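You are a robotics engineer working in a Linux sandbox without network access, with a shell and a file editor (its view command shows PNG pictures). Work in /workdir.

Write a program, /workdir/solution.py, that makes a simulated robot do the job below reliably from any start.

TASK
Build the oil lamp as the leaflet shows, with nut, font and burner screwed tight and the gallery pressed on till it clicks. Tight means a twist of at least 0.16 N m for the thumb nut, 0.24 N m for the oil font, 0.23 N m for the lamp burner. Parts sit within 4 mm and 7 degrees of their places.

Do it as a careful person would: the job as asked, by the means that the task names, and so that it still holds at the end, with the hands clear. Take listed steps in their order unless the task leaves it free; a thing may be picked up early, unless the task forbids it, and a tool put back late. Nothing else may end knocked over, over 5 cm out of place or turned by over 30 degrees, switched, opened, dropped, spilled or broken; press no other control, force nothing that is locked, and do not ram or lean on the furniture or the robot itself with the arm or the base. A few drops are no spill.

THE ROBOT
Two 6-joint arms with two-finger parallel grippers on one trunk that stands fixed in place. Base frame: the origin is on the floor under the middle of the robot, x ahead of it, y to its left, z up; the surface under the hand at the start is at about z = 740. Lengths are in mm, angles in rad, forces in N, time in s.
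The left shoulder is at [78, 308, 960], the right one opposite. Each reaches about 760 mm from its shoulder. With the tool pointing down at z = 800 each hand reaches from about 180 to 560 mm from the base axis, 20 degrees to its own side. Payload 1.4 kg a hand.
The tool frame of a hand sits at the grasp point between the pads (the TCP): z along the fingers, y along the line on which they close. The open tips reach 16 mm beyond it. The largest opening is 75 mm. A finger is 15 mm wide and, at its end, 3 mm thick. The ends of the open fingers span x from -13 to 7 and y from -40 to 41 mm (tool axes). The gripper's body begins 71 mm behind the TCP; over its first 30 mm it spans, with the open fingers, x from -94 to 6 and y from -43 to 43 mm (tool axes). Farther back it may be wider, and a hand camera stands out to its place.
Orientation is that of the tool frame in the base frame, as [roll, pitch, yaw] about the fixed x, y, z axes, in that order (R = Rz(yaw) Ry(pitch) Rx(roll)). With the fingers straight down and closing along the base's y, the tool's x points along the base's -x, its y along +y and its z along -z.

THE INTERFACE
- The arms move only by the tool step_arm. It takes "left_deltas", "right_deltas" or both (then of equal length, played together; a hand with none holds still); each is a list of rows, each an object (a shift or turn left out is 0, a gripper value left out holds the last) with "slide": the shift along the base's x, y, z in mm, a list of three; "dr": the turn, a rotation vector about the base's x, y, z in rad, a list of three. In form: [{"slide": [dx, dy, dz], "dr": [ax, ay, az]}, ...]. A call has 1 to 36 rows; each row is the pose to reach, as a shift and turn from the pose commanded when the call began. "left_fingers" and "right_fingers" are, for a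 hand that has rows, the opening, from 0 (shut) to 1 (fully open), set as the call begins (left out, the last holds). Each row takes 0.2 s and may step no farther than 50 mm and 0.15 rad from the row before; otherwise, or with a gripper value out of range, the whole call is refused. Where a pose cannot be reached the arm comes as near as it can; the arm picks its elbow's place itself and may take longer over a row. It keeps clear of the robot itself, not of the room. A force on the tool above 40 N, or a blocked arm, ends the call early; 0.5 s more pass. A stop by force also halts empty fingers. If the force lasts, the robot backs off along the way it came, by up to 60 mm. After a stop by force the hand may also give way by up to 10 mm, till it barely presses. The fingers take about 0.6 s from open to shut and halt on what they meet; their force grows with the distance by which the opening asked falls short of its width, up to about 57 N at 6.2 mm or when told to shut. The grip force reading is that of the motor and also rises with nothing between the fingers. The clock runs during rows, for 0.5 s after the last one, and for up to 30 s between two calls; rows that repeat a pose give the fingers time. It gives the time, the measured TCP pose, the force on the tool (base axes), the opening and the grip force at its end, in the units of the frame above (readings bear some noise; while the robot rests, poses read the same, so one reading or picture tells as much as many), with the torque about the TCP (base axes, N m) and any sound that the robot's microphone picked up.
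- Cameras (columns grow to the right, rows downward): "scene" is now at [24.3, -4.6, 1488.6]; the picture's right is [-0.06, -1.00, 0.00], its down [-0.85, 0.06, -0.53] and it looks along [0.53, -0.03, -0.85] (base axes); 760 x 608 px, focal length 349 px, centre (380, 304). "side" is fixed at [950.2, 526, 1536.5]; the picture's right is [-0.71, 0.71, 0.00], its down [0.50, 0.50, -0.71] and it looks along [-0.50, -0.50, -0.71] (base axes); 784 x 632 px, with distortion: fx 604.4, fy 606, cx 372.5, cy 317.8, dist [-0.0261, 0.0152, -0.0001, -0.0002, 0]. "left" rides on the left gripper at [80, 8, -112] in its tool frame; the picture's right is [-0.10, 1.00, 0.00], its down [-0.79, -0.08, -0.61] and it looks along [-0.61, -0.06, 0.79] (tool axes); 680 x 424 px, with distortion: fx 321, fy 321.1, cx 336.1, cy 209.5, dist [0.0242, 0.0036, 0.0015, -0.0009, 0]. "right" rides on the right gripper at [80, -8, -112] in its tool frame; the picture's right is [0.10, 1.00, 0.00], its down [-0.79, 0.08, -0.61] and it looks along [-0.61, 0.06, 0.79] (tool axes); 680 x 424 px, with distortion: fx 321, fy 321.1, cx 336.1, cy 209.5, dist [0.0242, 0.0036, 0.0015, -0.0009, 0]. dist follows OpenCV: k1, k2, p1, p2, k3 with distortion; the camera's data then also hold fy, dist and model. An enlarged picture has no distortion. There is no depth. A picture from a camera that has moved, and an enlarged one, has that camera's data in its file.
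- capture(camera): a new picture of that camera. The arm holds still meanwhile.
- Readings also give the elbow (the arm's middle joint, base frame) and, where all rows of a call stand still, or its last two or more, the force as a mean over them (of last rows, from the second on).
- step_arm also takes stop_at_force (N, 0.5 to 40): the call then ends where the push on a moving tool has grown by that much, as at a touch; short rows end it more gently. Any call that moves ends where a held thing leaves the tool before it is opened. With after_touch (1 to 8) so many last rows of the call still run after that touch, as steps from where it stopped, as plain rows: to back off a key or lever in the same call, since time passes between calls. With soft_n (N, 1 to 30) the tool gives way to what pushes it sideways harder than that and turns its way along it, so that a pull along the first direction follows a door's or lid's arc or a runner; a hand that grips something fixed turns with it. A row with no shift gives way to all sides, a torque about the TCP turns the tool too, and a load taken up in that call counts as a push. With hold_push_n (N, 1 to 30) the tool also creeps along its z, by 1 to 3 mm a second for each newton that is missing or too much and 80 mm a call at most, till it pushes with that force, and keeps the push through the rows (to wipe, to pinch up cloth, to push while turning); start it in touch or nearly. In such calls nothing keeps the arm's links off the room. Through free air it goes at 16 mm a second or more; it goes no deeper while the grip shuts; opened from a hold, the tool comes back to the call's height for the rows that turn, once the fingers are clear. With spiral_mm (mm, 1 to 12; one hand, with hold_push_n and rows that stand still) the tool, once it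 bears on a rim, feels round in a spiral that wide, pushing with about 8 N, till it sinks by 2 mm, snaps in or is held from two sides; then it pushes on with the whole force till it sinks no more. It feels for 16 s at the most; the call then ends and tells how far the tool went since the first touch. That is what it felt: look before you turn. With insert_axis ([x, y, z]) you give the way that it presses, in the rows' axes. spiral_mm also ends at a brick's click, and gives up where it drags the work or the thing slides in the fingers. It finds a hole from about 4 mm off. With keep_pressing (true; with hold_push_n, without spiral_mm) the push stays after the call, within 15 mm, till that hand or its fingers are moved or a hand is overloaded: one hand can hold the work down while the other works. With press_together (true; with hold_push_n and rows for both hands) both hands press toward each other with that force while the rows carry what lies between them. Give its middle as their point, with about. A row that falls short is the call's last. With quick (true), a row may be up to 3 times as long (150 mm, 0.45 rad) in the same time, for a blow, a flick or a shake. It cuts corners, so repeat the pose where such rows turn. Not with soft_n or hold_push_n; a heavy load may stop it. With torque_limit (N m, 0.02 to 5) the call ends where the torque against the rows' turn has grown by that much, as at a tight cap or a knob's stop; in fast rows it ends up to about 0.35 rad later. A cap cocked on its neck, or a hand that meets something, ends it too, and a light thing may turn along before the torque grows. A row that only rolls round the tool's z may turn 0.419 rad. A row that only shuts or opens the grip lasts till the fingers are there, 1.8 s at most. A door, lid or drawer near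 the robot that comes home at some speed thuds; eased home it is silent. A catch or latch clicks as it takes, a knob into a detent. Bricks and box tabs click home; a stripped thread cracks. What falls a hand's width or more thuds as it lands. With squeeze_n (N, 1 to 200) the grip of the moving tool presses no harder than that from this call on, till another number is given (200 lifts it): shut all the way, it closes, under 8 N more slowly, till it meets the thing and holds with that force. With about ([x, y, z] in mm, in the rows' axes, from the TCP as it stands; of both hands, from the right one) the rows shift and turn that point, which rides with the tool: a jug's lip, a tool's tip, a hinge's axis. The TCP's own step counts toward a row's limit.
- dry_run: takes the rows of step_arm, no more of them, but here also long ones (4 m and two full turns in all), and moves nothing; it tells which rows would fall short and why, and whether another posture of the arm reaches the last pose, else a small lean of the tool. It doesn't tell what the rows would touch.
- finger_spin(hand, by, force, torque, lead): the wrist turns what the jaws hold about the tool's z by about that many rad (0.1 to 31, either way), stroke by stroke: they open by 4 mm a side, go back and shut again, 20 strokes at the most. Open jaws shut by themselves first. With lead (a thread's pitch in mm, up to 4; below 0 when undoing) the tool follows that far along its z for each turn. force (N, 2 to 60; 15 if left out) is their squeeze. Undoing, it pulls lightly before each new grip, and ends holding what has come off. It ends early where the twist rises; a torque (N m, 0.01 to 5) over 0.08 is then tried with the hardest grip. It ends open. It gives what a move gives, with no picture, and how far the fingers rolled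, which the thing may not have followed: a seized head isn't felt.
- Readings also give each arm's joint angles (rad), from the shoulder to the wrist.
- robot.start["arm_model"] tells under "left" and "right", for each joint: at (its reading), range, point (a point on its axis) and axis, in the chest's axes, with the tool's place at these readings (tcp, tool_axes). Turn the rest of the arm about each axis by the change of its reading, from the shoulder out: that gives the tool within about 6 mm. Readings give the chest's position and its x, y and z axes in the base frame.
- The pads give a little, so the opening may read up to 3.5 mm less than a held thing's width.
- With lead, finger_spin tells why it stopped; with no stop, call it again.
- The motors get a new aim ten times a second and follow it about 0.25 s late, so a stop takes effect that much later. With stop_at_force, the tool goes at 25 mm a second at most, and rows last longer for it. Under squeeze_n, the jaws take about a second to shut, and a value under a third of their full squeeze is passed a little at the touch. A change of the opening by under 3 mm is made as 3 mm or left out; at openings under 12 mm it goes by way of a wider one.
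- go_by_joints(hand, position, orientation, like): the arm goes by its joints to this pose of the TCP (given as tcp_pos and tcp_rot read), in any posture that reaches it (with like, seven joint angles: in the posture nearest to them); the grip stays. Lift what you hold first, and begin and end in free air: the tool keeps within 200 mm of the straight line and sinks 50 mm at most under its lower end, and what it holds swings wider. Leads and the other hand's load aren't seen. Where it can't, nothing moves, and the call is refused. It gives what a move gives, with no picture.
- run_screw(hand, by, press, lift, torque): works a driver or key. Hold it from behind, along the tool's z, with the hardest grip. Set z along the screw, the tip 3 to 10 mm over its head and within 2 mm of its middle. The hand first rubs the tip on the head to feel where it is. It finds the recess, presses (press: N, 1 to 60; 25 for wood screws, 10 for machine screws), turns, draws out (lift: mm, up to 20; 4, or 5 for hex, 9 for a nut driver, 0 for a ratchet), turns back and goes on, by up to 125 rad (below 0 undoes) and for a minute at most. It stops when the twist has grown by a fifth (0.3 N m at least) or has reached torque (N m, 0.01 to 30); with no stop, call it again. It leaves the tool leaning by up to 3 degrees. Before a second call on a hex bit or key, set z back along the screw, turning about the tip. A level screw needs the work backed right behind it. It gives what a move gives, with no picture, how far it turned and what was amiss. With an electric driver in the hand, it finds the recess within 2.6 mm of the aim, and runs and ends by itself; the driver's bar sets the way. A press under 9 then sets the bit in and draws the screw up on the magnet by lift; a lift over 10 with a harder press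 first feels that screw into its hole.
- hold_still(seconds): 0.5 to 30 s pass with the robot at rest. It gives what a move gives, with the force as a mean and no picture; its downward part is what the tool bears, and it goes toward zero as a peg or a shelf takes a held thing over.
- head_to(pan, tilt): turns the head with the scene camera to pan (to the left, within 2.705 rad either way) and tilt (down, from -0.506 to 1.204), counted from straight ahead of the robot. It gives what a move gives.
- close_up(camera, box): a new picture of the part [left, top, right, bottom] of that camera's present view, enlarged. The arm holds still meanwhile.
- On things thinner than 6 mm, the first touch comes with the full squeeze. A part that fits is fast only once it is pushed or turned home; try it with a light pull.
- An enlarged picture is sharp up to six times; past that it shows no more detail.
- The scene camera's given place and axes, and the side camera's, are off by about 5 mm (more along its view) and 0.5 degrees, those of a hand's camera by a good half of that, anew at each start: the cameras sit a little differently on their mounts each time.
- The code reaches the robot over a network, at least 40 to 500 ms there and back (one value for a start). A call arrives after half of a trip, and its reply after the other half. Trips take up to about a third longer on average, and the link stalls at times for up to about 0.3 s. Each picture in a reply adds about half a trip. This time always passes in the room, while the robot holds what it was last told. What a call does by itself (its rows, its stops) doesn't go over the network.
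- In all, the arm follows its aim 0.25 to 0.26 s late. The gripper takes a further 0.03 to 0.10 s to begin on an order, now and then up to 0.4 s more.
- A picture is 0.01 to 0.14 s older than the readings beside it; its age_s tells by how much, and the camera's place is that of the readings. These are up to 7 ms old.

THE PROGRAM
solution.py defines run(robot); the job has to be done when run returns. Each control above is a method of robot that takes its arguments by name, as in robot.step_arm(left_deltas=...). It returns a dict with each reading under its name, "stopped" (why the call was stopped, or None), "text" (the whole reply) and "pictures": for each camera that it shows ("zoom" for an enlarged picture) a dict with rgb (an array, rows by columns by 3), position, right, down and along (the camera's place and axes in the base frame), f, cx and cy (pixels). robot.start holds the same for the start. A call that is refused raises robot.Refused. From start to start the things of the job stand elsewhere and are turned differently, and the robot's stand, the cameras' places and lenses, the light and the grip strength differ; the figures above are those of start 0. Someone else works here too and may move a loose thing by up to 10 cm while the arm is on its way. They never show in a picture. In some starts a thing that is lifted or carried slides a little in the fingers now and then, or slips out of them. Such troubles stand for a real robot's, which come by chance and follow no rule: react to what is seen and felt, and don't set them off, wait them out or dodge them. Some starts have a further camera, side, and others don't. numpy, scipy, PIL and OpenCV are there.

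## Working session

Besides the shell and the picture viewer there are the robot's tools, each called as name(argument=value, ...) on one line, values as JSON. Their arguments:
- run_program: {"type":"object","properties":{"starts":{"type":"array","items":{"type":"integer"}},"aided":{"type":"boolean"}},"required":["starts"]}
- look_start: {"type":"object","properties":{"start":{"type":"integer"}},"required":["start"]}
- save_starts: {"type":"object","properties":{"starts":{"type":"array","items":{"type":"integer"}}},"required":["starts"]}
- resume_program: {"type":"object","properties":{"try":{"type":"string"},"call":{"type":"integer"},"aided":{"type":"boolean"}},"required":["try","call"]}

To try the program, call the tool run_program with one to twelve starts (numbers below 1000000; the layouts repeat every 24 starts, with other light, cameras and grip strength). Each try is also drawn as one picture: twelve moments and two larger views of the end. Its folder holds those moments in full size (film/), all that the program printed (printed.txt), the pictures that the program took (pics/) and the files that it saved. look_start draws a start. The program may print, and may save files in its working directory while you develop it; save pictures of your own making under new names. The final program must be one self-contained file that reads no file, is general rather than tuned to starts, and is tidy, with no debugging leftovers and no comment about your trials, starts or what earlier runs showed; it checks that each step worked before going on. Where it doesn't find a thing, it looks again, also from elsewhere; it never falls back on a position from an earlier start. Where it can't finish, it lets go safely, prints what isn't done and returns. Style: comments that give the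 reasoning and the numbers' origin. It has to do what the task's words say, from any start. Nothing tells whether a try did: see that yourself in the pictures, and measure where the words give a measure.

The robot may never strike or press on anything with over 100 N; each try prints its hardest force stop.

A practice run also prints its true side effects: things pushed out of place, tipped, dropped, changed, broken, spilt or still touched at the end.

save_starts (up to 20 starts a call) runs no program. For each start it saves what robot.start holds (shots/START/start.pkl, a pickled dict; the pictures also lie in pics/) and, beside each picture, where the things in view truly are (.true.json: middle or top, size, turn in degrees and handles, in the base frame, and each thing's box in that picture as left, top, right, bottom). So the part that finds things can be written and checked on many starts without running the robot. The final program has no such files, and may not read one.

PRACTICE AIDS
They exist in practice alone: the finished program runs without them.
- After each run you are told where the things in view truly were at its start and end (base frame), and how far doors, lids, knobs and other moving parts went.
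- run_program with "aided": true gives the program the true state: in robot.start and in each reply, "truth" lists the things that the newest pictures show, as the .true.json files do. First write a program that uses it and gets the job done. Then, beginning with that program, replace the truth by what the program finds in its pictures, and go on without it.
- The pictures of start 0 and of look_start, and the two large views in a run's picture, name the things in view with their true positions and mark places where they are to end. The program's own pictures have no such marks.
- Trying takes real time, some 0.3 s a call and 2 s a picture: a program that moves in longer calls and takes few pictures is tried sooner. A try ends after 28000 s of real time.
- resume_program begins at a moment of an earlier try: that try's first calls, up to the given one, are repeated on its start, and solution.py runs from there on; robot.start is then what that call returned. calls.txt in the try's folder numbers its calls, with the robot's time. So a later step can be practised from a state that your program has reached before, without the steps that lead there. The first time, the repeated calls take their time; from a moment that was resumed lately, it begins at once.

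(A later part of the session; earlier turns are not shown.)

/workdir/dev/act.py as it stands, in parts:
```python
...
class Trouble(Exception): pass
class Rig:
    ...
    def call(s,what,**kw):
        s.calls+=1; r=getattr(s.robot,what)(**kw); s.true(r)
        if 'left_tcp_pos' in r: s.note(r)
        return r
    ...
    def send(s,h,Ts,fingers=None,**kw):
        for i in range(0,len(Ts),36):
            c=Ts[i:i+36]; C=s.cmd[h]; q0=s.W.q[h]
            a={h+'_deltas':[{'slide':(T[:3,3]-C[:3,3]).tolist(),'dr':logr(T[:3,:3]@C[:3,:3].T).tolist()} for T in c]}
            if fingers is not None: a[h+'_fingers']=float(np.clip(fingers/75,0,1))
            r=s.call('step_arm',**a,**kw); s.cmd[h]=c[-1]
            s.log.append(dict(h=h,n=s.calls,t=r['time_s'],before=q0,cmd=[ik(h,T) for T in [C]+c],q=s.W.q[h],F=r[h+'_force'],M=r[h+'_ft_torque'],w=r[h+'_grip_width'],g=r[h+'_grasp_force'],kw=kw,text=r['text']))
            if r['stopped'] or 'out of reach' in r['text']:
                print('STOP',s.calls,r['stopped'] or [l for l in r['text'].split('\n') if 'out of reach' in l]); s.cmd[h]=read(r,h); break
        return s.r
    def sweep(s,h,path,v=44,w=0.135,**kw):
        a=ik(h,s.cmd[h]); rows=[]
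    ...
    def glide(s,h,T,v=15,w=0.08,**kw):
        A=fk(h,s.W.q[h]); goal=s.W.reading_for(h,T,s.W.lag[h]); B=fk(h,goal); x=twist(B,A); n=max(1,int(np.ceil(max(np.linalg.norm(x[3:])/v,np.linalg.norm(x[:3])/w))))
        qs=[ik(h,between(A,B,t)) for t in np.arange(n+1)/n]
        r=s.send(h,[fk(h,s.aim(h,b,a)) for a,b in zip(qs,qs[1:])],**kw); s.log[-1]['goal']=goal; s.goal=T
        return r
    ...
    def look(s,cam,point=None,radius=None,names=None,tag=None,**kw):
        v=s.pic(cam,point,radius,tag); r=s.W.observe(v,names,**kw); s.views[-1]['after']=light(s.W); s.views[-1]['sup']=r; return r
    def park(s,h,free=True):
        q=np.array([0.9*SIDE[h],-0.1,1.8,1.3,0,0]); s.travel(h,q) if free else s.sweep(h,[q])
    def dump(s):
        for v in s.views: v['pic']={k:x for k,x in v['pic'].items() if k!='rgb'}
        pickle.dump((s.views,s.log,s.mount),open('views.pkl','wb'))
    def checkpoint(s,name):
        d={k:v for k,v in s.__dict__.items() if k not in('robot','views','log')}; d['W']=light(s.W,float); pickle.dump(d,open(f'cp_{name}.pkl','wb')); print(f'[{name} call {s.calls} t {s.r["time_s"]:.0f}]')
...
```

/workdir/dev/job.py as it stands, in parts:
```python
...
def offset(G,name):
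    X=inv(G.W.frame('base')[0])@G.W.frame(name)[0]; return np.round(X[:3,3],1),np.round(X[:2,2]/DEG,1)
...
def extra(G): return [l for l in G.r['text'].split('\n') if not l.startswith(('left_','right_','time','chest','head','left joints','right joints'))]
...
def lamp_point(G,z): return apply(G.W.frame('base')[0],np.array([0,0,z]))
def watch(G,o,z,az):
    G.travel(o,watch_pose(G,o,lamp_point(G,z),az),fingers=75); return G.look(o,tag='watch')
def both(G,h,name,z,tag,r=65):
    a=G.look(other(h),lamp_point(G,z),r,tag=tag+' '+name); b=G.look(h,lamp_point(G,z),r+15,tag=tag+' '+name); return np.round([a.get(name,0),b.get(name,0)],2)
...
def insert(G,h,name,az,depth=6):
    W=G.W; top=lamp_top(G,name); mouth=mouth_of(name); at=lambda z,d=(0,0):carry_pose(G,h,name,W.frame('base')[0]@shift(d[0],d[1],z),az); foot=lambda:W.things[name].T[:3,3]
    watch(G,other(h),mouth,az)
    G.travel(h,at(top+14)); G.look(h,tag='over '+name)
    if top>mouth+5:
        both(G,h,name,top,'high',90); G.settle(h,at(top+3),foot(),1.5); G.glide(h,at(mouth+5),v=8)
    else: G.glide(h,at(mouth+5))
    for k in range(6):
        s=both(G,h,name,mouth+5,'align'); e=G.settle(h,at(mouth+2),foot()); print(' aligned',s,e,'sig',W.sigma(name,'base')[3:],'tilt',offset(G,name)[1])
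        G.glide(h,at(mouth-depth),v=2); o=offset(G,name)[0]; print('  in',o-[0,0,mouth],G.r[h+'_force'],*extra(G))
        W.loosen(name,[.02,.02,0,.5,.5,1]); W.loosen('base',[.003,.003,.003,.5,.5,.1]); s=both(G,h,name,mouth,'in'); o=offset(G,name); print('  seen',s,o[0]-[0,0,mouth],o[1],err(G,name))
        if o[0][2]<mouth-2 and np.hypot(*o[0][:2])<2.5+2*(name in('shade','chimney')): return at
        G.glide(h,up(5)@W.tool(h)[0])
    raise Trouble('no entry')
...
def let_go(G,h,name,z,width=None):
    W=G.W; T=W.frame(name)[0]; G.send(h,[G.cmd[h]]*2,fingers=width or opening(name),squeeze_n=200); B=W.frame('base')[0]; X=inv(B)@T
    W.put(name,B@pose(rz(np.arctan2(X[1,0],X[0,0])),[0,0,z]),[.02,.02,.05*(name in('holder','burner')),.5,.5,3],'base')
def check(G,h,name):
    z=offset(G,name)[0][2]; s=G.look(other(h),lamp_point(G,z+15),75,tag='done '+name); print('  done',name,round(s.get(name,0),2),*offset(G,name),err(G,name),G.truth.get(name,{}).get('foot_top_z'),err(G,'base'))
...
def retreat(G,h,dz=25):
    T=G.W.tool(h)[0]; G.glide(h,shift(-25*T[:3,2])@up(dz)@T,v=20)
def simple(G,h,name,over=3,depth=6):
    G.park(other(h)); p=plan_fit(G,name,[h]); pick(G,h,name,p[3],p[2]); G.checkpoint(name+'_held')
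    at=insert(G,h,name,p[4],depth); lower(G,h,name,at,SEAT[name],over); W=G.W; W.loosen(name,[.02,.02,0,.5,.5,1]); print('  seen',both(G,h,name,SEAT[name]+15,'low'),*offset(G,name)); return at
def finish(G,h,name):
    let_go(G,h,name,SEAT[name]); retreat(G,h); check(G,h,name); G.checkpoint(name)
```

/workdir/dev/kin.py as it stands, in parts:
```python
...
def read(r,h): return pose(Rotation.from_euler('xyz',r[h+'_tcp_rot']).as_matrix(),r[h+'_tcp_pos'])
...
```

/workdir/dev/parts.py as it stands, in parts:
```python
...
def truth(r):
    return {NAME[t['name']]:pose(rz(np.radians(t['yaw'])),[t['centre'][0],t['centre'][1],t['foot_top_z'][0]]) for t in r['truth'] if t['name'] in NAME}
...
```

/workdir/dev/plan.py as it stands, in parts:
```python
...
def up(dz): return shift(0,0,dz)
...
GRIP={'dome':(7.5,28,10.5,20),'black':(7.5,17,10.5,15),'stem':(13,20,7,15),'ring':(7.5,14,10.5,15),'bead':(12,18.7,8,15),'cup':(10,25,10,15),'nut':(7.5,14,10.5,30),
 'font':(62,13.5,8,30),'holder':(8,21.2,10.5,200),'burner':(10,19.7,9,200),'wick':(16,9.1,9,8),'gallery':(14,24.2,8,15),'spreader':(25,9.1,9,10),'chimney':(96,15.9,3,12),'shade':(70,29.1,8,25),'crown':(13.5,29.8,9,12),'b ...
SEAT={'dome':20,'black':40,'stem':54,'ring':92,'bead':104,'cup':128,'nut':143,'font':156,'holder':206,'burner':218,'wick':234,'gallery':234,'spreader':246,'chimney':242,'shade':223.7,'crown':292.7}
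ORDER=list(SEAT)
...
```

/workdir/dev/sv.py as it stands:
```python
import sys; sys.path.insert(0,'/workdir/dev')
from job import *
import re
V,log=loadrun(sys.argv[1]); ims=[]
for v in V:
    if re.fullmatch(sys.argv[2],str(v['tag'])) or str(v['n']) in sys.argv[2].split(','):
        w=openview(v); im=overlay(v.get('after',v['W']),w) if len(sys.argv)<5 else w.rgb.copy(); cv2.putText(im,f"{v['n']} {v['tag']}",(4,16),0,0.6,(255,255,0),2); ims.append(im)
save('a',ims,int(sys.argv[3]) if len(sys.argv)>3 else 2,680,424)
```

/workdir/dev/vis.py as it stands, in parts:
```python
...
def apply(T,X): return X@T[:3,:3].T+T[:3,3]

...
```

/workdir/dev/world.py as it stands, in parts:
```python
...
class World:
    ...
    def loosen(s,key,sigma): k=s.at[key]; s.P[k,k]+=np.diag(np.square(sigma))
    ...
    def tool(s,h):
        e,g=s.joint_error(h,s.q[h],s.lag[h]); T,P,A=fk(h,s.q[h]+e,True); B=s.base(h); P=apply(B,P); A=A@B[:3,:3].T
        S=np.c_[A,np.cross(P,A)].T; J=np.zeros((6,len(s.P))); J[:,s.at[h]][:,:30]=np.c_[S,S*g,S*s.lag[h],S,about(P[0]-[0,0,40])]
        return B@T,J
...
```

View /workdir/pics/a.png

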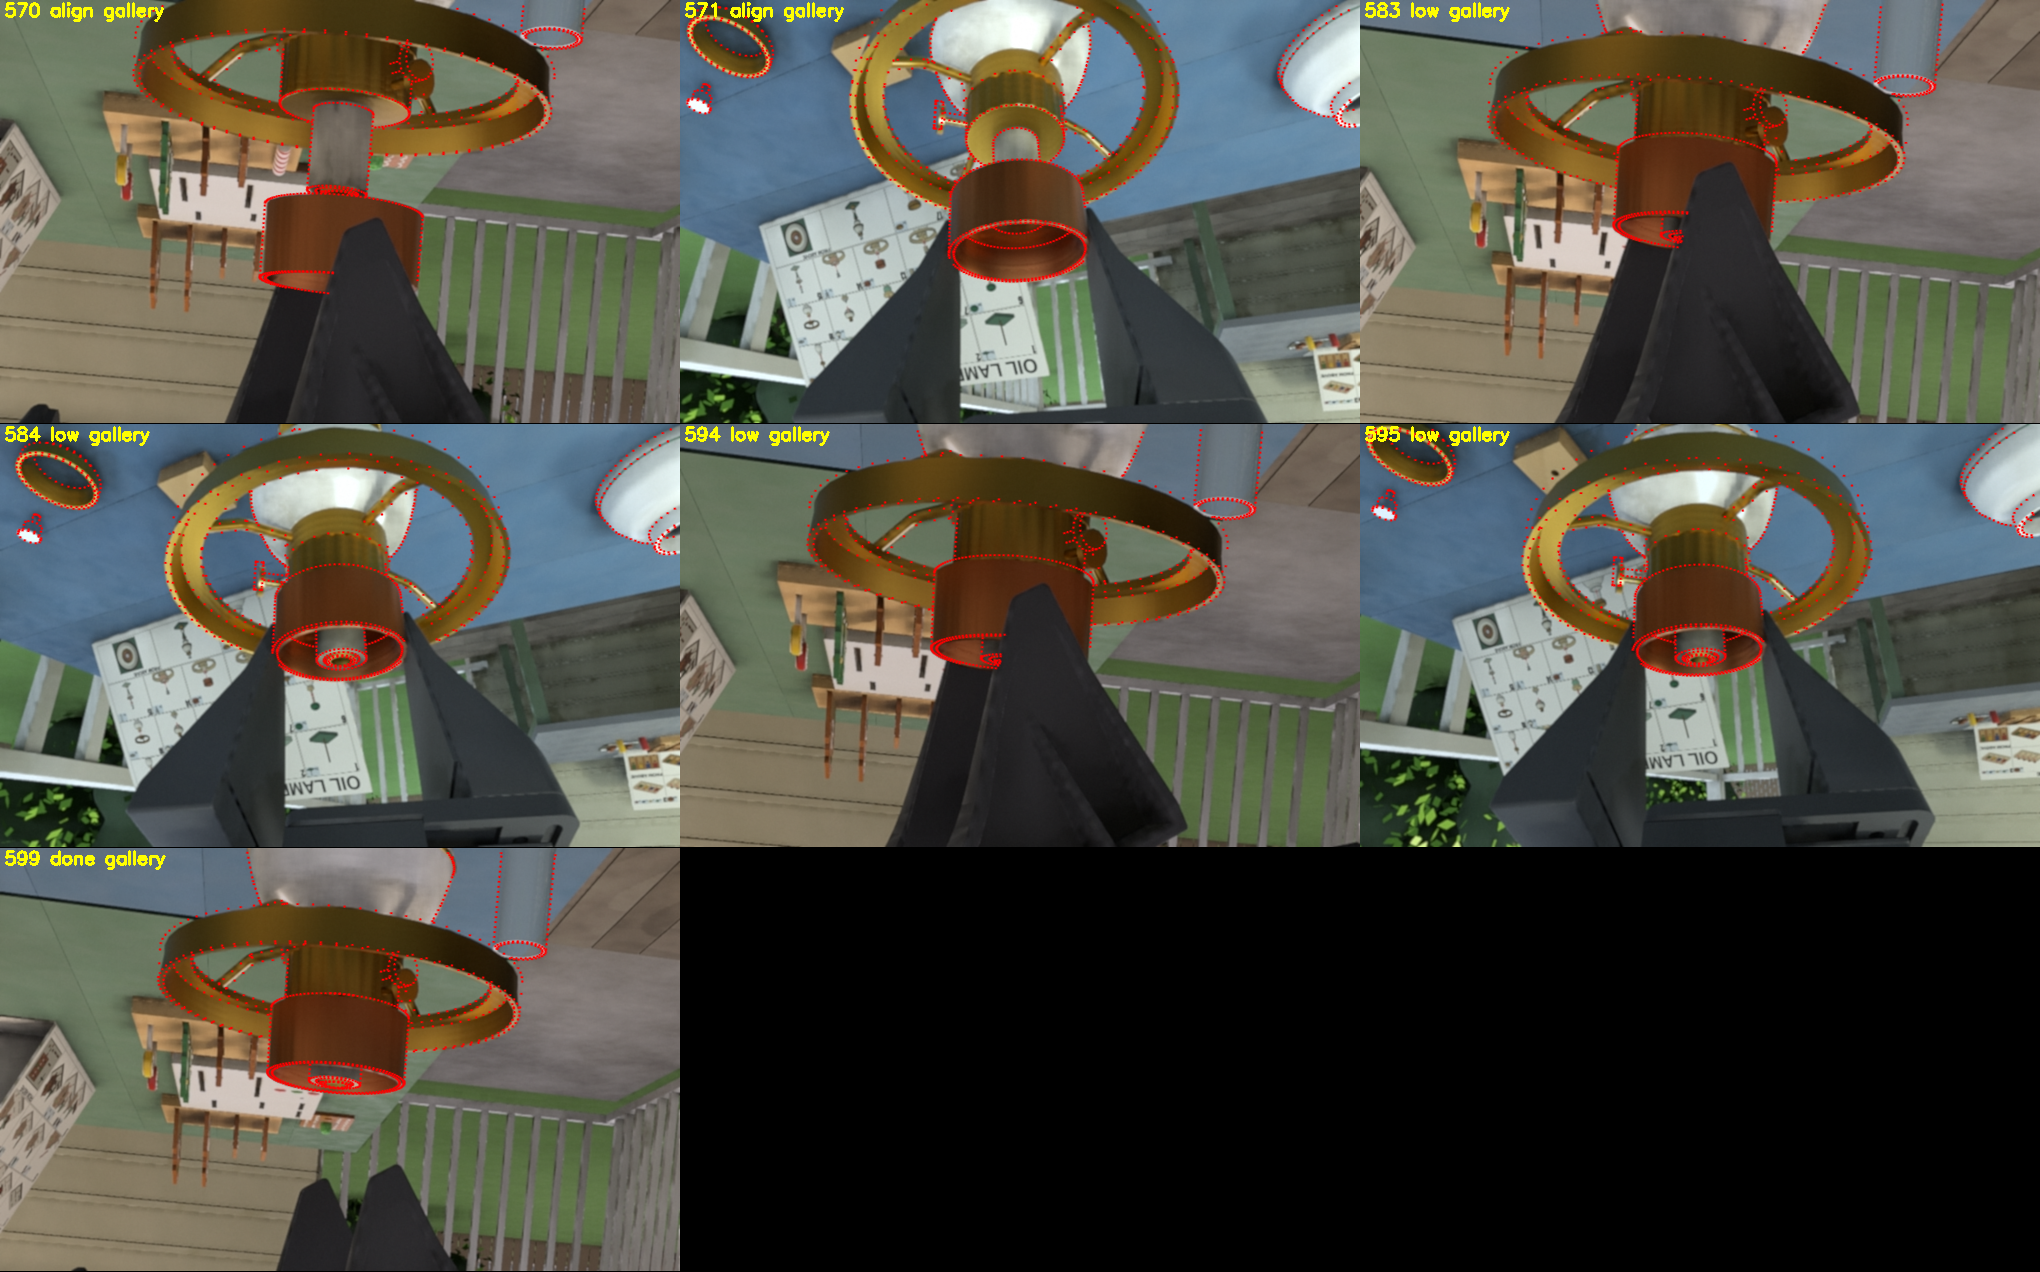

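```bash
cd /workdir
cat >> dev/job.py <<'EOF'
STIFF=np.array([80,80,80,10,10,10.])
def spring(h,q,force,point):
    T,P,A=fk(h,q,True); return np.cross(A,apply(T,point)-P)@force/1000/STIFF
def resync(G,h):
    T=fk(h,G.W.q[h]); r=G.call('go_by_joints',hand=h,position=T[:3,3].tolist(),orientation=Rotation.from_matrix(T[:3,:3]).as_euler('xyz').tolist(),like=G.r[h+'_joint angles']); G.cmd[h]=T; G.bias[h]=np.zeros(6)
    print('resync',(ik(h,T)-G.W.q[h])*1e3,r['time_s'],*extra(G))
EOF
cat > solution.py <<'EOF'
import os; os.environ['OPENBLAS_NUM_THREADS']='1'
import sys; sys.path.insert(0,'/workdir/dev')
from job import *
def run(robot):
    G=Rig(robot,'/workdir/runs/019_start5/cp_gallery_low.pkl'); W=G.W; h='left'; name='gallery'
    try:
        G.send(h,[G.cmd[h]]*3,fingers=0,squeeze_n=200); q0=ik(h,G.cmd[h]); dq=spring(h,W.q[h],np.array([0,0,-1.]),W.things[name].T[:3,3])
        for F in range(3,40,3):
            G.send(h,[fk(h,q0+dq*(F-d)) for d in(2,1,0)]); print(F,*offset(G,name),G.r[h+'_force'],*extra(G),G.truth['base']['centre'],G.truth['base']['tilt'])
            if 'click' in G.r['text'] or G.r['stopped']: break
        W.loosen(name,[.02,.02,0,.5,.5,3]); print('  seen',both(G,h,name,SEAT[name]+15,'low'),*offset(G,name))
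        G.send(h,[fk(h,q0+dq*f) for f in np.linspace(F,0,8)]); let_go(G,h,name,SEAT[name]); retreat(G,h); check(G,h,name); print(G.r['time_s']); resync(G,h)
        for k in range(3): G.glide(h,up(5)@W.tool(h)[0]); print((G.log[-1]['cmd'][-1]-W.q[h])*1e3)
        G.checkpoint(name)
        for name in ('spreader','chimney','shade','crown'):
            simple(G,h,name,depth=5 if name=='crown' else 6); finish(G,h,name)
    finally: G.dump()
EOF
```

```text
(no output)
```

resume_program(try="019_start5", call=584, aided=true)

```text
start 5: the program crashed; ended at 953 s after 14 calls; force stops 0; side effects: none; picture: runs/020_start5/film.png
truly, at the start (base frame, mm): lamp base middle [394.0, 198.0, 824.0], turned 125.0 degrees; foot dome middle [289.0, 373.0, 750.0], turned -148.0 degrees; black ring middle [277.0, 23.0, 747.0], turned -145.0 degrees; lamp stem middle [251.0, 228.0, 759.0], turned -100.0 degrees; brass ring middle [388.0, 394.0, 746.0], turned 110.0 degrees; glass bead middle [353.0, 22.0, 752.0], turned -118.0 degrees; brass cup middle [243.0, -72.0, 747.0], turned -126.0 degrees; shade holder middle [547.0, -111.0, 753.0], turned 175.0 degrees; round wick middle [336.0, 577.0, 752.0], turned 78.0 degrees; flame spreader middle [449.0, -140.0, 754.0], turned -104.0 degrees; glass chimney middle [267.0, 479.0, 796.0], turned 179.0 degrees; lamp shade middle [652.0, 465.0, 778.0], turned -114.0 degrees; shade crown middle [421.0, -62.0, 749.0], turned -96.0 degrees; thumb nut middle [356.0, 508.0, 746.0], turned -43.0 degrees; oil font middle [587.0, 188.0, 776.0], turned -54.0 degrees; lamp burner middle [334.0, -48.0, 760.0], turned -179.0 degrees
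truly, at the end (base frame, mm): lamp base middle [395.0, 203.0, 824.0], turned 120.0 degrees; foot dome middle [395.0, 204.0, 770.0], turned 127.0 degrees; black ring middle [395.0, 204.0, 787.0], turned -117.0 degrees; lamp stem middle [396.0, 203.0, 813.0], turned -129.0 degrees; brass ring middle [394.0, 203.0, 838.0], turned 77.0 degrees; glass bead middle [395.0, 203.0, 856.0], turned -99.0 degrees; brass cup middle [395.0, 203.0, 875.0], turned -159.0 degrees; shade holder middle [396.0, 203.0, 959.0], turned 173.0 degrees; round wick middle [396.0, 203.0, 986.0], turned 28.0 degrees; flame spreader middle [449.0, -140.0, 754.0], turned -104.0 degrees; glass chimney middle [267.0, 479.0, 796.0], turned 179.0 degrees; lamp shade middle [652.0, 465.0, 778.0], turned -114.0 degrees; shade crown middle [421.0, -62.0, 749.0], turned -96.0 degrees; thumb nut middle [395.0, 203.0, 889.0], turned 153.0 degrees; oil font middle [395.0, 203.0, 932.0], turned -31.0 degrees; lamp burner middle [392.0, 199.0, 979.0], turned -129.0 degrees
3 [-82.3 273.2 183.9] [-1.3 -0.7] [-0.4, -2.3, 3.8] [395.0, 203.0, 824.0] 0
6 [-75.9 278.7 175. ] [-3.4 -2.2] [-0.2, -2.0, 1.7] [395.0, 203.0, 824.0] 0
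9 [-69.3 283.4 167.6] [-5.1 -3.7] [0.2, -1.0, 1.2] [395.0, 203.0, 824.0] 0
12 [-61.7 288.4 158.6] [-7.3 -5.3] [-2.5, 2.2, -1.4] [395.0, 203.0, 824.0] 0
15 [-54.8 293.3 151. ] [-9.3 -6.9] [-3.3, 3.6, -0.8] [395.0, 203.0, 824.0] 0
18 [-47.8 298.8 143.4] [-11.3  -8.4] [0.4, -0.6, 0.9] [395.0, 203.0, 824.0] 0
21 [-39.3 304.7 136.5] [-13.4  -9.8] [1.2, -0.8, 0.4] [395.0, 203.0, 824.0] 0
24 [-31.6 310.2 129.7] [-15.5 -11.4] [-2.1, 3.3, -0.5] [395.0, 203.0, 824.0] 0
27 [-23.4 315.8 123.9] [-17.4 -13. ] [-4.1, 5.3, -1.0] [395.0, 203.0, 824.0] 0
30 [-16.9 322.4 119.2] [-19.3 -14.2] [0.7, 0.3, 0.8] [395.0, 203.0, 824.0] 0
33 [ -8.5 328.5 115.2] [-21.1 -15.8] [0.3, -0.2, 1.5] [395.0, 203.0, 824.0] 0
STOP 597 ["left hand out of reach, approached as far as the arm can: row 2 (row 2: the arm would meet the robot's body; short by 7.0 mm and 0.035 rad)"]
36 [ -8.5 328.5 115.3] [-21.1 -15.8] [0.2, -0.4, 1.0] left hand out of reach, approached as far as the arm can: row 2 (row 2: the arm would meet the robot's body; short by 7.0 mm and 0.035 rad) [395.0, 203.0, 824.0] 0
Traceback (most recent call last):
  File "solution.py", line 9, in run
    G.send(h,[fk(h,q0+dq*(F-d)) for d in(2,1,0)]); print(F,*offset(G,name),G.r[h+'_force'],*extra(G),G.truth['base']['centre'],G.truth['base']['tilt'])
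    ~~~~~~^^^^^^^^^^^^^^^^^^^^^^^^^^^^^^^^^^^^^^^
  File "/workdir/dev/act.py", line 25, in send
    r=s.call('step_arm',**a,**kw); s.cmd[h]=c[-1]
  File "/workdir/dev/act.py", line 12, in call
    s.calls+=1; r=getattr(s.robot,what)(**kw); s.true(r)
                  ~~~~~~~~~~~~~~~~~~~~~^^^^^^
Refused: row 1 steps farther than a row can; nothing moved
```

```bash
cd /workdir; sed -n '1,3p;570,602p' runs/019_start5/calls.txt | tr '\n' ';'; echo; tail -18 runs/020_start5/calls.txt | tr '\n' ';'; export OPENBLAS_NUM_THREADS=1; python - <<'EOF'
import sys; sys.path.insert(0,'/workdir/dev')
from job import *
G=Rig(None,'/workdir/runs/019_start5/cp_gallery_low.pkl'); print(G.r['left_tcp_pos'],G.r['time_s'],G.cmd['left'][:3,3])
V,log,m=pickle.load(open('runs/020_start5/views.pkl','rb'))
print(log[0]['text'])
EOF
```

```text
1 2.6 s step_arm;2 6.0 s step_arm;3 6.1 s capture;570 927.6 s close_up;571 928.0 s close_up;572 929.1 s step_arm;573 929.9 s step_arm;574 930.8 s step_arm;575 931.6 s step_arm;576 932.5 s step_arm;577 933.3 s step_arm;578 934.7 s step_arm;579 934.8 s close_up;580 935.2 s close_up;581 936.7 s step_arm;582 937.7 s step_arm;583 937.8 s close_up;584 938.1 s close_up;585 939.6 s step_arm;586 940.6 s step_arm;587 942.0 s step_arm;588 943.6 s step_arm;589 945.4 s step_arm;590 947.4 s step_arm;591 949.8 s step_arm;592 952.4 s step_arm;593 955.2 s step_arm;594 955.3 s close_up;595 955.6 s close_up;596 956.7 s step_arm;597 957.9 s step_arm;598 959.1 s step_arm;599 959.2 s close_up;
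580 933.7 s close_up;581 935.2 s step_arm;582 936.2 s step_arm;583 936.4 s close_up;584 936.7 s close_up;585 938.0 s step_arm;586 939.2 s step_arm;587 940.4 s step_arm;588 941.6 s step_arm;589 942.8 s step_arm;590 944.1 s step_arm;591 945.3 s step_arm;592 946.5 s step_arm;593 947.7 s step_arm;594 949.0 s step_arm;595 950.2 s step_arm;596 951.5 s step_arm;597 952.5 s step_arm;[395.6, 205.9, 993.6] 937.7 [395.19 206.15 994.92]
time_s: 938.0
left_tcp_pos: [236.2, -19.2, 954.2]
left_tcp_rot: [-3.13, 0.463, 2.056]
left_force: [0.3, -1.1, 0.6]
left_mean force: [-0.04, -0.38, 0.95]
left_ft_torque: [0.05, -0.01, 0.06]
left_grip_width: 0.0
left_grasp_force: 43.1
left_joint angles: [1.058, 0.101, 0.0, 1.845, 0.733, 1.546, -0.024]
left_elbow: [82.8, 259.0, 1222.9]
right_tcp_pos: [410.2, -50.7, 1090.6]
right_tcp_rot: [-3.068, 1.026, -1.415]
right_force: [-0.9, 0.7, -0.3]
right_mean force: [-0.11, -0.39, -0.26]
right_ft_torque: [-0.01, 0.02, 0.02]
right_grip_width: 75.0
right_grasp_force: 0.0
right_joint angles: [0.349, 0.335, 0.0, 1.187, 1.19, 0.606, -1.107]
right_elbow: [159.9, -263.0, 1209.0]
left joints allow a turn about the tool's z of: [2.094, -2.094]
chest position: [0.1, -0.1, 960.1]
chest axes: [[1.0, 0.0, 0.0], [0.0, 1.0, 0.0], [0.0, 0.0, 1.0]]
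head pan, tilt: [0.311, 1.077]
```

View /workdir/runs/020_start5/film.png

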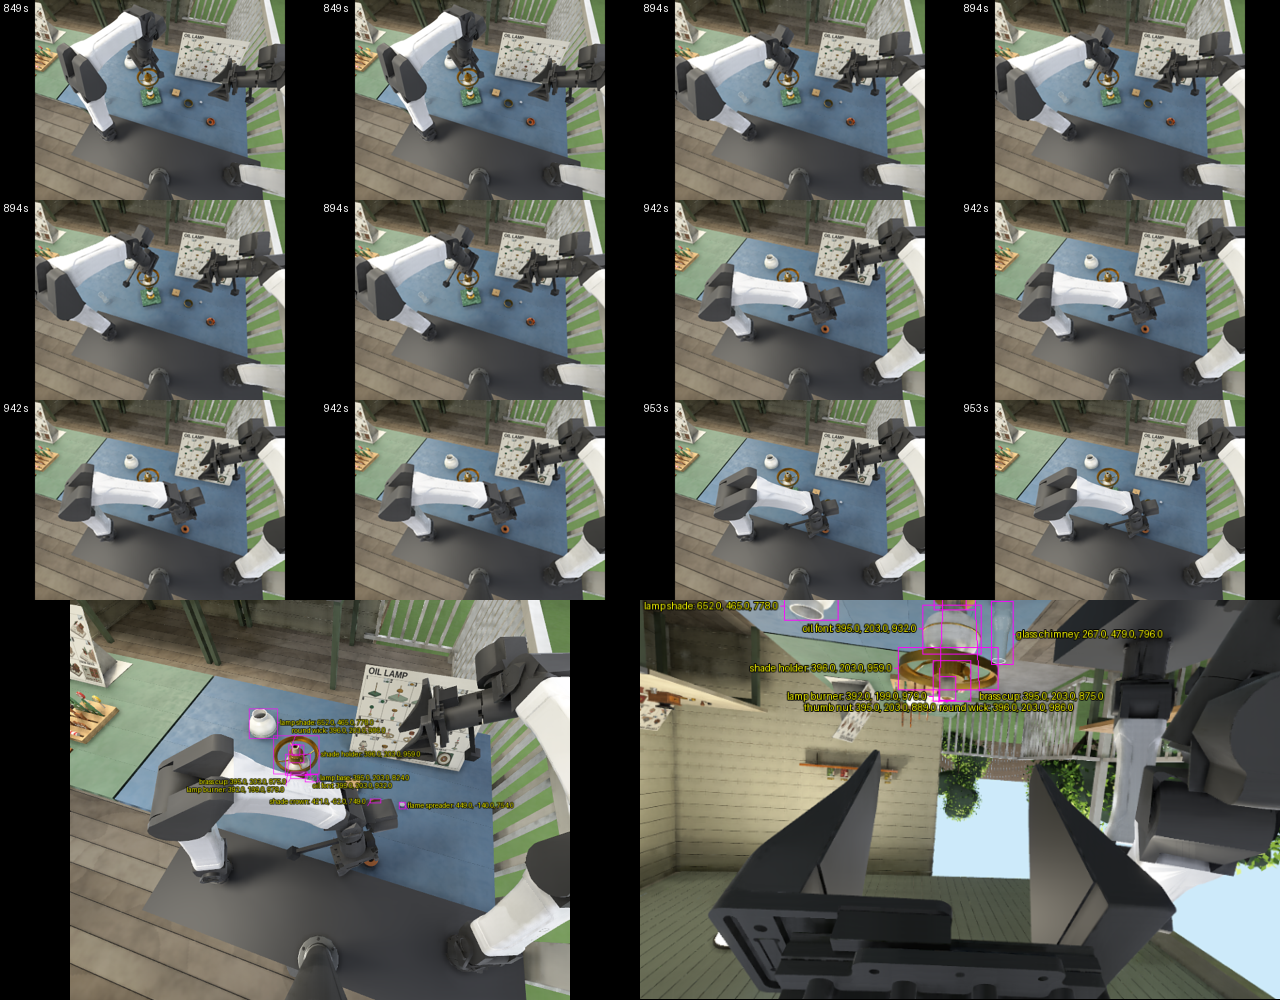

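```bash
cd /workdir
python - <<'EOF'
s=open('/workdir/dev/plan.py').read()
s=s.replace("'gallery':(14,24.2,8,15)","'gallery':(14,24.2,8,200)")
open('/workdir/dev/plan.py','w').write(s)
s=open('/workdir/solution.py').read()
s=s.replace("cp_gallery_low","cp_wick").replace("        G.send(h,[G.cmd[h]]*3,fingers=0,squeeze_n=200); q0","        resync(G,h); resync(G,'right'); simple(G,h,name,0); G.checkpoint('gallery_low'); q0")
s=s.replace("; print(G.r['time_s']); resync(G,h)\n        for k in range(3): G.glide(h,up(5)@W.tool(h)[0]); print((G.log[-1]['cmd'][-1]-W.q[h])*1e3)","")
open('/workdir/solution.py','w').write(s)
s=open('/workdir/dev/act.py').read()
s=s.replace("s.cmd[h]=read(r,h); break","s.cmd[h]=read(r,h)\n                if 'left the tool' in r['text']: raise Trouble('dropped')\n                break")
open('/workdir/dev/act.py','w').write(s)
EOF
cat solution.py
```

```text
import os; os.environ['OPENBLAS_NUM_THREADS']='1'
import sys; sys.path.insert(0,'/workdir/dev')
from job import *
def run(robot):
    G=Rig(robot,'/workdir/runs/019_start5/cp_wick.pkl'); W=G.W; h='left'; name='gallery'
    try:
        resync(G,h); resync(G,'right'); simple(G,h,name,0); G.checkpoint('gallery_low'); q0=ik(h,G.cmd[h]); dq=spring(h,W.q[h],np.array([0,0,-1.]),W.things[name].T[:3,3])
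        for F in range(3,40,3):
            G.send(h,[fk(h,q0+dq*(F-d)) for d in(2,1,0)]); print(F,*offset(G,name),G.r[h+'_force'],*extra(G),G.truth['base']['centre'],G.truth['base']['tilt'])
            if 'click' in G.r['text'] or G.r['stopped']: break
        W.loosen(name,[.02,.02,0,.5,.5,3]); print('  seen',both(G,h,name,SEAT[name]+15,'low'),*offset(G,name))
        G.send(h,[fk(h,q0+dq*f) for f in np.linspace(F,0,8)]); let_go(G,h,name,SEAT[name]); retreat(G,h); check(G,h,name)
        G.checkpoint(name)
        for name in ('spreader','chimney','shade','crown'):
            simple(G,h,name,depth=5 if name=='crown' else 6); finish(G,h,name)
    finally: G.dump()
```

resume_program(try="019_start5", call=550, aided=true)

```text
start 5: the program crashed; ended at 1108 s after 185 calls; force stops 0; side effects: oillamp chimney is still touched; picture: runs/021_start5/film.png
truly, at the start (base frame, mm): lamp base middle [394.0, 198.0, 824.0], turned 125.0 degrees; foot dome middle [289.0, 373.0, 750.0], turned -148.0 degrees; black ring middle [277.0, 23.0, 747.0], turned -145.0 degrees; lamp stem middle [251.0, 228.0, 759.0], turned -100.0 degrees; brass ring middle [388.0, 394.0, 746.0], turned 110.0 degrees; glass bead middle [353.0, 22.0, 752.0], turned -118.0 degrees; brass cup middle [243.0, -72.0, 747.0], turned -126.0 degrees; shade holder middle [547.0, -111.0, 753.0], turned 175.0 degrees; round wick middle [336.0, 577.0, 752.0], turned 78.0 degrees; flame spreader middle [449.0, -140.0, 754.0], turned -104.0 degrees; glass chimney middle [267.0, 479.0, 796.0], turned 179.0 degrees; lamp shade middle [652.0, 465.0, 778.0], turned -114.0 degrees; shade crown middle [421.0, -62.0, 749.0], turned -96.0 degrees; thumb nut middle [356.0, 508.0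, 746.0], turned -43.0 degrees; oil font middle [587.0, 188.0, 776.0], turned -54.0 degrees; lamp burner middle [334.0, -48.0, 760.0], turned -179.0 degrees
truly, at the end (base frame, mm): lamp base middle [395.0, 204.0, 824.0], turned 120.0 degrees; foot dome middle [395.0, 204.0, 770.0], turned 127.0 degrees; black ring middle [395.0, 204.0, 787.0], turned -117.0 degrees; lamp stem middle [395.0, 204.0, 813.0], turned -129.0 degrees; brass ring middle [394.0, 204.0, 838.0], turned 77.0 degrees; glass bead middle [394.0, 203.0, 856.0], turned -99.0 degrees; brass cup middle [395.0, 204.0, 875.0], turned -159.0 degrees; shade holder middle [395.0, 204.0, 959.0], turned 173.0 degrees; round wick middle [395.0, 203.0, 986.0], turned 24.0 degrees; flame spreader middle [395.0, 204.0, 999.0], turned -69.0 degrees; glass chimney middle [404.0, 202.0, 1045.0], turned 120.0 degrees; lamp shade middle [652.0, 465.0, 778.0], turned -114.0 degrees; shade crown middle [421.0, -62.0, 749.0], turned -96.0 degrees; thumb nut middle [395.0, 204.0, 889.0], turned 153.0 degrees; oil font middle [395.0, 204.0, 932.0], turned -31.0 degrees; lamp burner middle [391.0, 199.0, 979.0], turned -128.0 degrees
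rray([-0.3,  0.2,  0.8]), np.float64(0.7), 1)
  low [ -0.7  -0.4 247.1] [0.2 0.1] [2.7, -1.3, 3.4]
  seen [0.   0.62] [ -0.1   0.1 247.1] [-0.1 -0. ]
  done spreader 0.91 [ -0.   -0.  246.5] [-0.2  0.4] (array([0.5, 0.6, 1.6]), np.float64(0.6), 0) [985.0, 1013.0] (array([-0.1,  1.3,  0.4]), np.float64(0.3), 0)
[spreader call 638 t 1001]
pick chimney left tilt 28 sup 0.75 0.86 0.00 e [-0.08  0.08 -0.3 ] w 30.4 29.9 F 10.4 moved [0. 0. 0.] [0. 0. 0.]
[chimney_held call 650 t 1018]
 aligned [0 0] [-30.82  12.11 -16.08] sig [0.73 0.83 0.5 ] tilt [5.3 3.6]
  in [-33.4 -21.3  16.1] [1.9, -1.6, 7.4]
  seen [0 0] [-33.5 -20.3  15.6] [6.4 4.4] (array([22.6, -7.1, 19.4]), np.float64(7.6), 16)
 aligned [0 0] [-28.16  11.07 -12.51] sig [0.93 1.02 1.12] tilt [4.7 2.9]
  in [-29.  -19.7  14.1] [3.2, -2.8, 9.3]
  seen [0.  0.3] [-28.7 -19.1  18.4] [2.6 2.6] (array([22.6, -6.1, 24.6]), np.float64(3.6), 11)
 aligned [0 0] [-32.59  11.79 -18.96] sig [0.89 0.96 0.49] tilt [5.6 3.8]
  in [-31.7 -22.2  20.4] [1.6, -1.5, 7.8]
  seen [0 0] [-32.  -21.9  20.1] [6.7 4.7] (array([23.5, -5.9, 25.9]), np.float64(8.1), 9)
 aligned [0 0] [-33.12  11.39 -18.45] sig [1.04 1.1  1.11] tilt [5.8 4.1]
  in [-31.3 -23.5  19.7] [-1.1, -2.1, 5.1]
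  seen [0 0] [-31.1 -22.8  19.5] [6.6 5.1] (array([23.7, -4.6, 25.2]), np.float64(8.3), 10)
 aligned [0.   0.38] [-32.47  10.02 -20.4 ] sig [0.86 0.97 0.52] tilt [5.4 4.3]
  in [-30.8 -23.9  22. ] [2.8, -2.9, 10.3]
  seen [0 0] [-30.4 -23.2  21.4] [6.5 5.2] (array([24.7, -4.8, 26. ]), np.float64(8.3), 7)
 aligned [0 0] [-32.    10.26 -18.93] sig [1.02 1.09 1.13] tilt [5.2 4. ]
  in [-31.3 -24.   19.8] [0.7, -1.7, 4.6]
  seen [0 0] [-31.  -23.8  19.4] [6.5 5. ] (array([23.5, -5.8, 25.1]), np.float64(8.2), 8)
Traceback (most recent call last):
  File "solution.py", line 15, in run
    simple(G,h,name,depth=5 if name=='crown' else 6); finish(G,h,name)
    ~~~~~~^^^^^^^^^^^^^^^^^^^^^^^^^^^^^^^^^^^^^^^^^^
  File "/workdir/dev/job.py", line 152, in simple
    at=insert(G,h,name,p[4],depth); lower(G,h,name,at,SEAT[name],over); W=G.W; W.loosen(name,[.02,.02,0,.5,.5,1]); print('  seen',both(G,h,name,SEAT[name]+15,'low'),*offset(G,name)); return at
  File "/workdir/dev/job.py", line 116, in insert
    raise Trouble('no entry')
act.Trouble: no entry
```

```bash
cd /workdir; export OPENBLAS_NUM_THREADS=1; head -34 runs/021_start5/printed.txt | cut -c1-220; python dev/sv.py runs/021_start5 '(near|held|over|high) chimney' 3
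```

```text
resync [ 0.06  1.69 -4.66  4.97  1.03  0.05] 896.1
resync [ 0.44  0.94 -0.2   0.11 -2.39 -1.85] 896.9
pick gallery left tilt 28 sup 0.80 0.85 0.86 e [-0.29  0.84 -0.68] w 46.2 46.2 F 55.5 moved [-0.05  0.75  0.02] [-0.48  0.75  0.47]
[gallery_held call 566 t 916]
 aligned [0.48 0.79] [ 0.02 -0.18  1.15] sig [0.34 0.35 0.27] tilt [-0.1 -0. ]
  in [-0.5  0.1 -5.6] [5.4, -1.7, 4.3]
  seen [0.55 0.7 ] [ 0.  -0.2 -6.7] [0.1 0.1] None
  low [ -0.2  -0.3 235.5] [0.1 0.1] [2.0, -0.2, 2.9]
  seen [0.43 0.66] [  0.3   0.2 235.2] [0.3 1. ]
[gallery_low call 586 t 938]
3 [  0.2   0.2 235.4] [0.3 1.1] [2.7, -1.5, 4.5] [395.0, 203.0, 824.0] 0
6 [  0.3   0.2 235. ] [0.3 0.9] [-4.3, -0.5, 3.7] [395.0, 203.0, 824.0] 0
9 [  0.6   0.4 234.6] [0.2 0.9] [0.5, 0.5, 7.7] [395.0, 203.0, 824.0] 0
12 [  0.5   0.6 234.3] [0.2 0.8] [1.3, 0.2, 12.2] [395.0, 203.0, 824.0] 0
15 [  1.    0.8 233.8] [0.1 0.8] [3.4, -0.2, 16.2] [395.0, 203.0, 824.0] 0
18 [  1.6   1.6 233.3] [-0.1  0.6] [0.8, -0.4, 16.1] [395.0, 203.0, 824.0] 0
21 [  2.6   2.  231.5] [-0.5  0.4] [-0.1, 0.5, 18.9] heard: snap [395.0, 203.0, 824.0] 0
24 [  3.8   3.  227.2] [-1.  -0.1] [2.0, -0.5, 21.7] [395.0, 203.0, 824.0] 0
27 [  4.    3.3 226. ] [-1.1 -0.1] [-1.3, 1.3, 22.0] [395.0, 203.0, 824.0] 0
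30 [  4.2   3.3 225.7] [-1.1 -0.1] [-3.0, 1.7, 24.1] [395.0, 203.0, 824.0] 0
33 [  4.3   3.4 225.5] [-1.2 -0.2] [0.8, 0.3, 30.2] [395.0, 203.0, 824.0] 0
36 [  4.5   3.4 225.3] [-1.3 -0.3] [-2.3, 0.8, 30.1] [395.0, 203.0, 824.0] 0
39 [  4.8   3.7 224.6] [-1.4 -0.3] [1.2, -0.6, 33.9] [395.0, 203.0, 824.0] 0
  seen [0.   0.84] [  4.9   4.1 224.8] [-2.1 -1.8]
  done gallery 0.51 [  0.3  -0.  234. ] [0.4 0.3] None None (array([0.2, 1.2, 0.1]), np.float64(0.4), 0)
[gallery call 605 t 960]
pick spreader left tilt 28 sup 0.70 0.84 0.83 e [ 0.58  0.03 -0.26] w 17.2 17.2 F 10.4 moved [-1.33 -1.56  0.71] [-0.79  1.58 -0.96]
[spreader_held call 617 t 978]
 aligned [0.7  0.67] [ 0.21  0.38 -0.46] sig [0.36 0.33 0.3 ] tilt [ 0.2 -0.2]
  in [-0.3 -0.1 -5.1] [0.2, -0.5, 1.8]
  seen [0.8  0.62] [-0.4  0.1 -5.7] [-0.4 -0.2] (array([-0.3,  0.2,  0.8]), np.float64(0.7), 1)
  low [ -0.7  -0.4 247.1] [0.2 0.1] [2.7, -1.3, 3.4]
  seen [0.   0.62] [ -0.1   0.1 247.1] [-0.1 -0. ]
  done spreader 0.91 [ -0.   -0.  246.5] [-0.2  0.4] (array([0.5, 0.6, 1.6]), np.float64(0.6), 0) [985.0, 1013.0] (array([-0.1,  1.3,  0.4]), np.float64(0.3), 0)
```

View /workdir/pics/a.png

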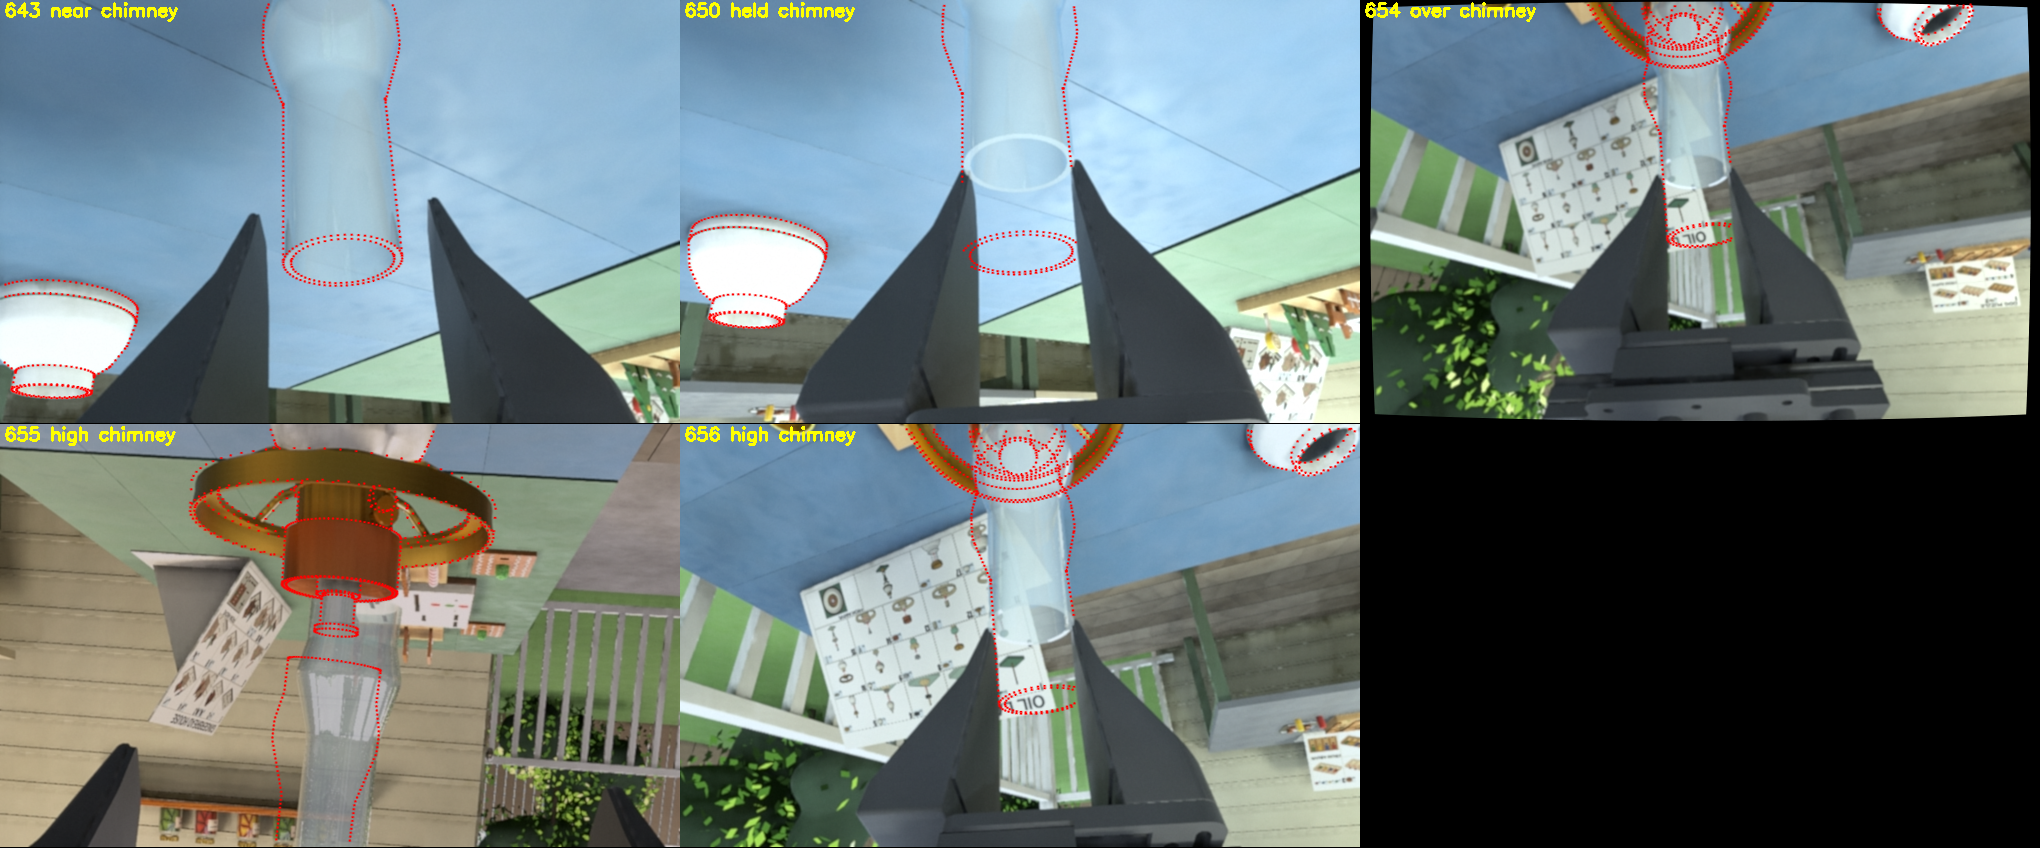

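```bash
cd /workdir
python - <<'EOF'
s=open('/workdir/dev/plan.py').read()
s=s.replace("'chimney':(96,15.9,3,12),'shade':(70,29.1,8,25),'crown':(13.5,29.8,9,12)","'chimney':(90,15.9,0,200),'shade':(69,29.1,9,200),'crown':(13.5,29.8,9,200)").replace("'spreader':246,'chimney':242","'spreader':245,'chimney':241")
open('/workdir/dev/plan.py','w').write(s)
s=open('/workdir/dev/job.py').read()
s=s.replace("    for k in range(6):\n        s=both","    for k in range(2):\n        s=both")
open('/workdir/dev/job.py','w').write(s)
EOF
cat > solution.py <<'EOF'
import os; os.environ['OPENBLAS_NUM_THREADS']='1'
import sys; sys.path.insert(0,'/workdir/dev')
from job import *
def run(robot):
    G=Rig(robot,'/workdir/runs/021_start5/cp_spreader.pkl'); W=G.W; h='left'
    try:
        for name in ('chimney','shade','crown'):
            simple(G,h,name,depth=5 if name=='crown' else 6); finish(G,h,name)
        G.park(h)
        for z in (60,130,200,260,320): watch(G,'right',z,-0.3); G.look('right',lamp_point(G,z),70,tag='final')
        print({n:t['foot_top_z'] for n,t in G.truth.items()})
    finally: G.dump()
EOF
```

```text
(no output)
```

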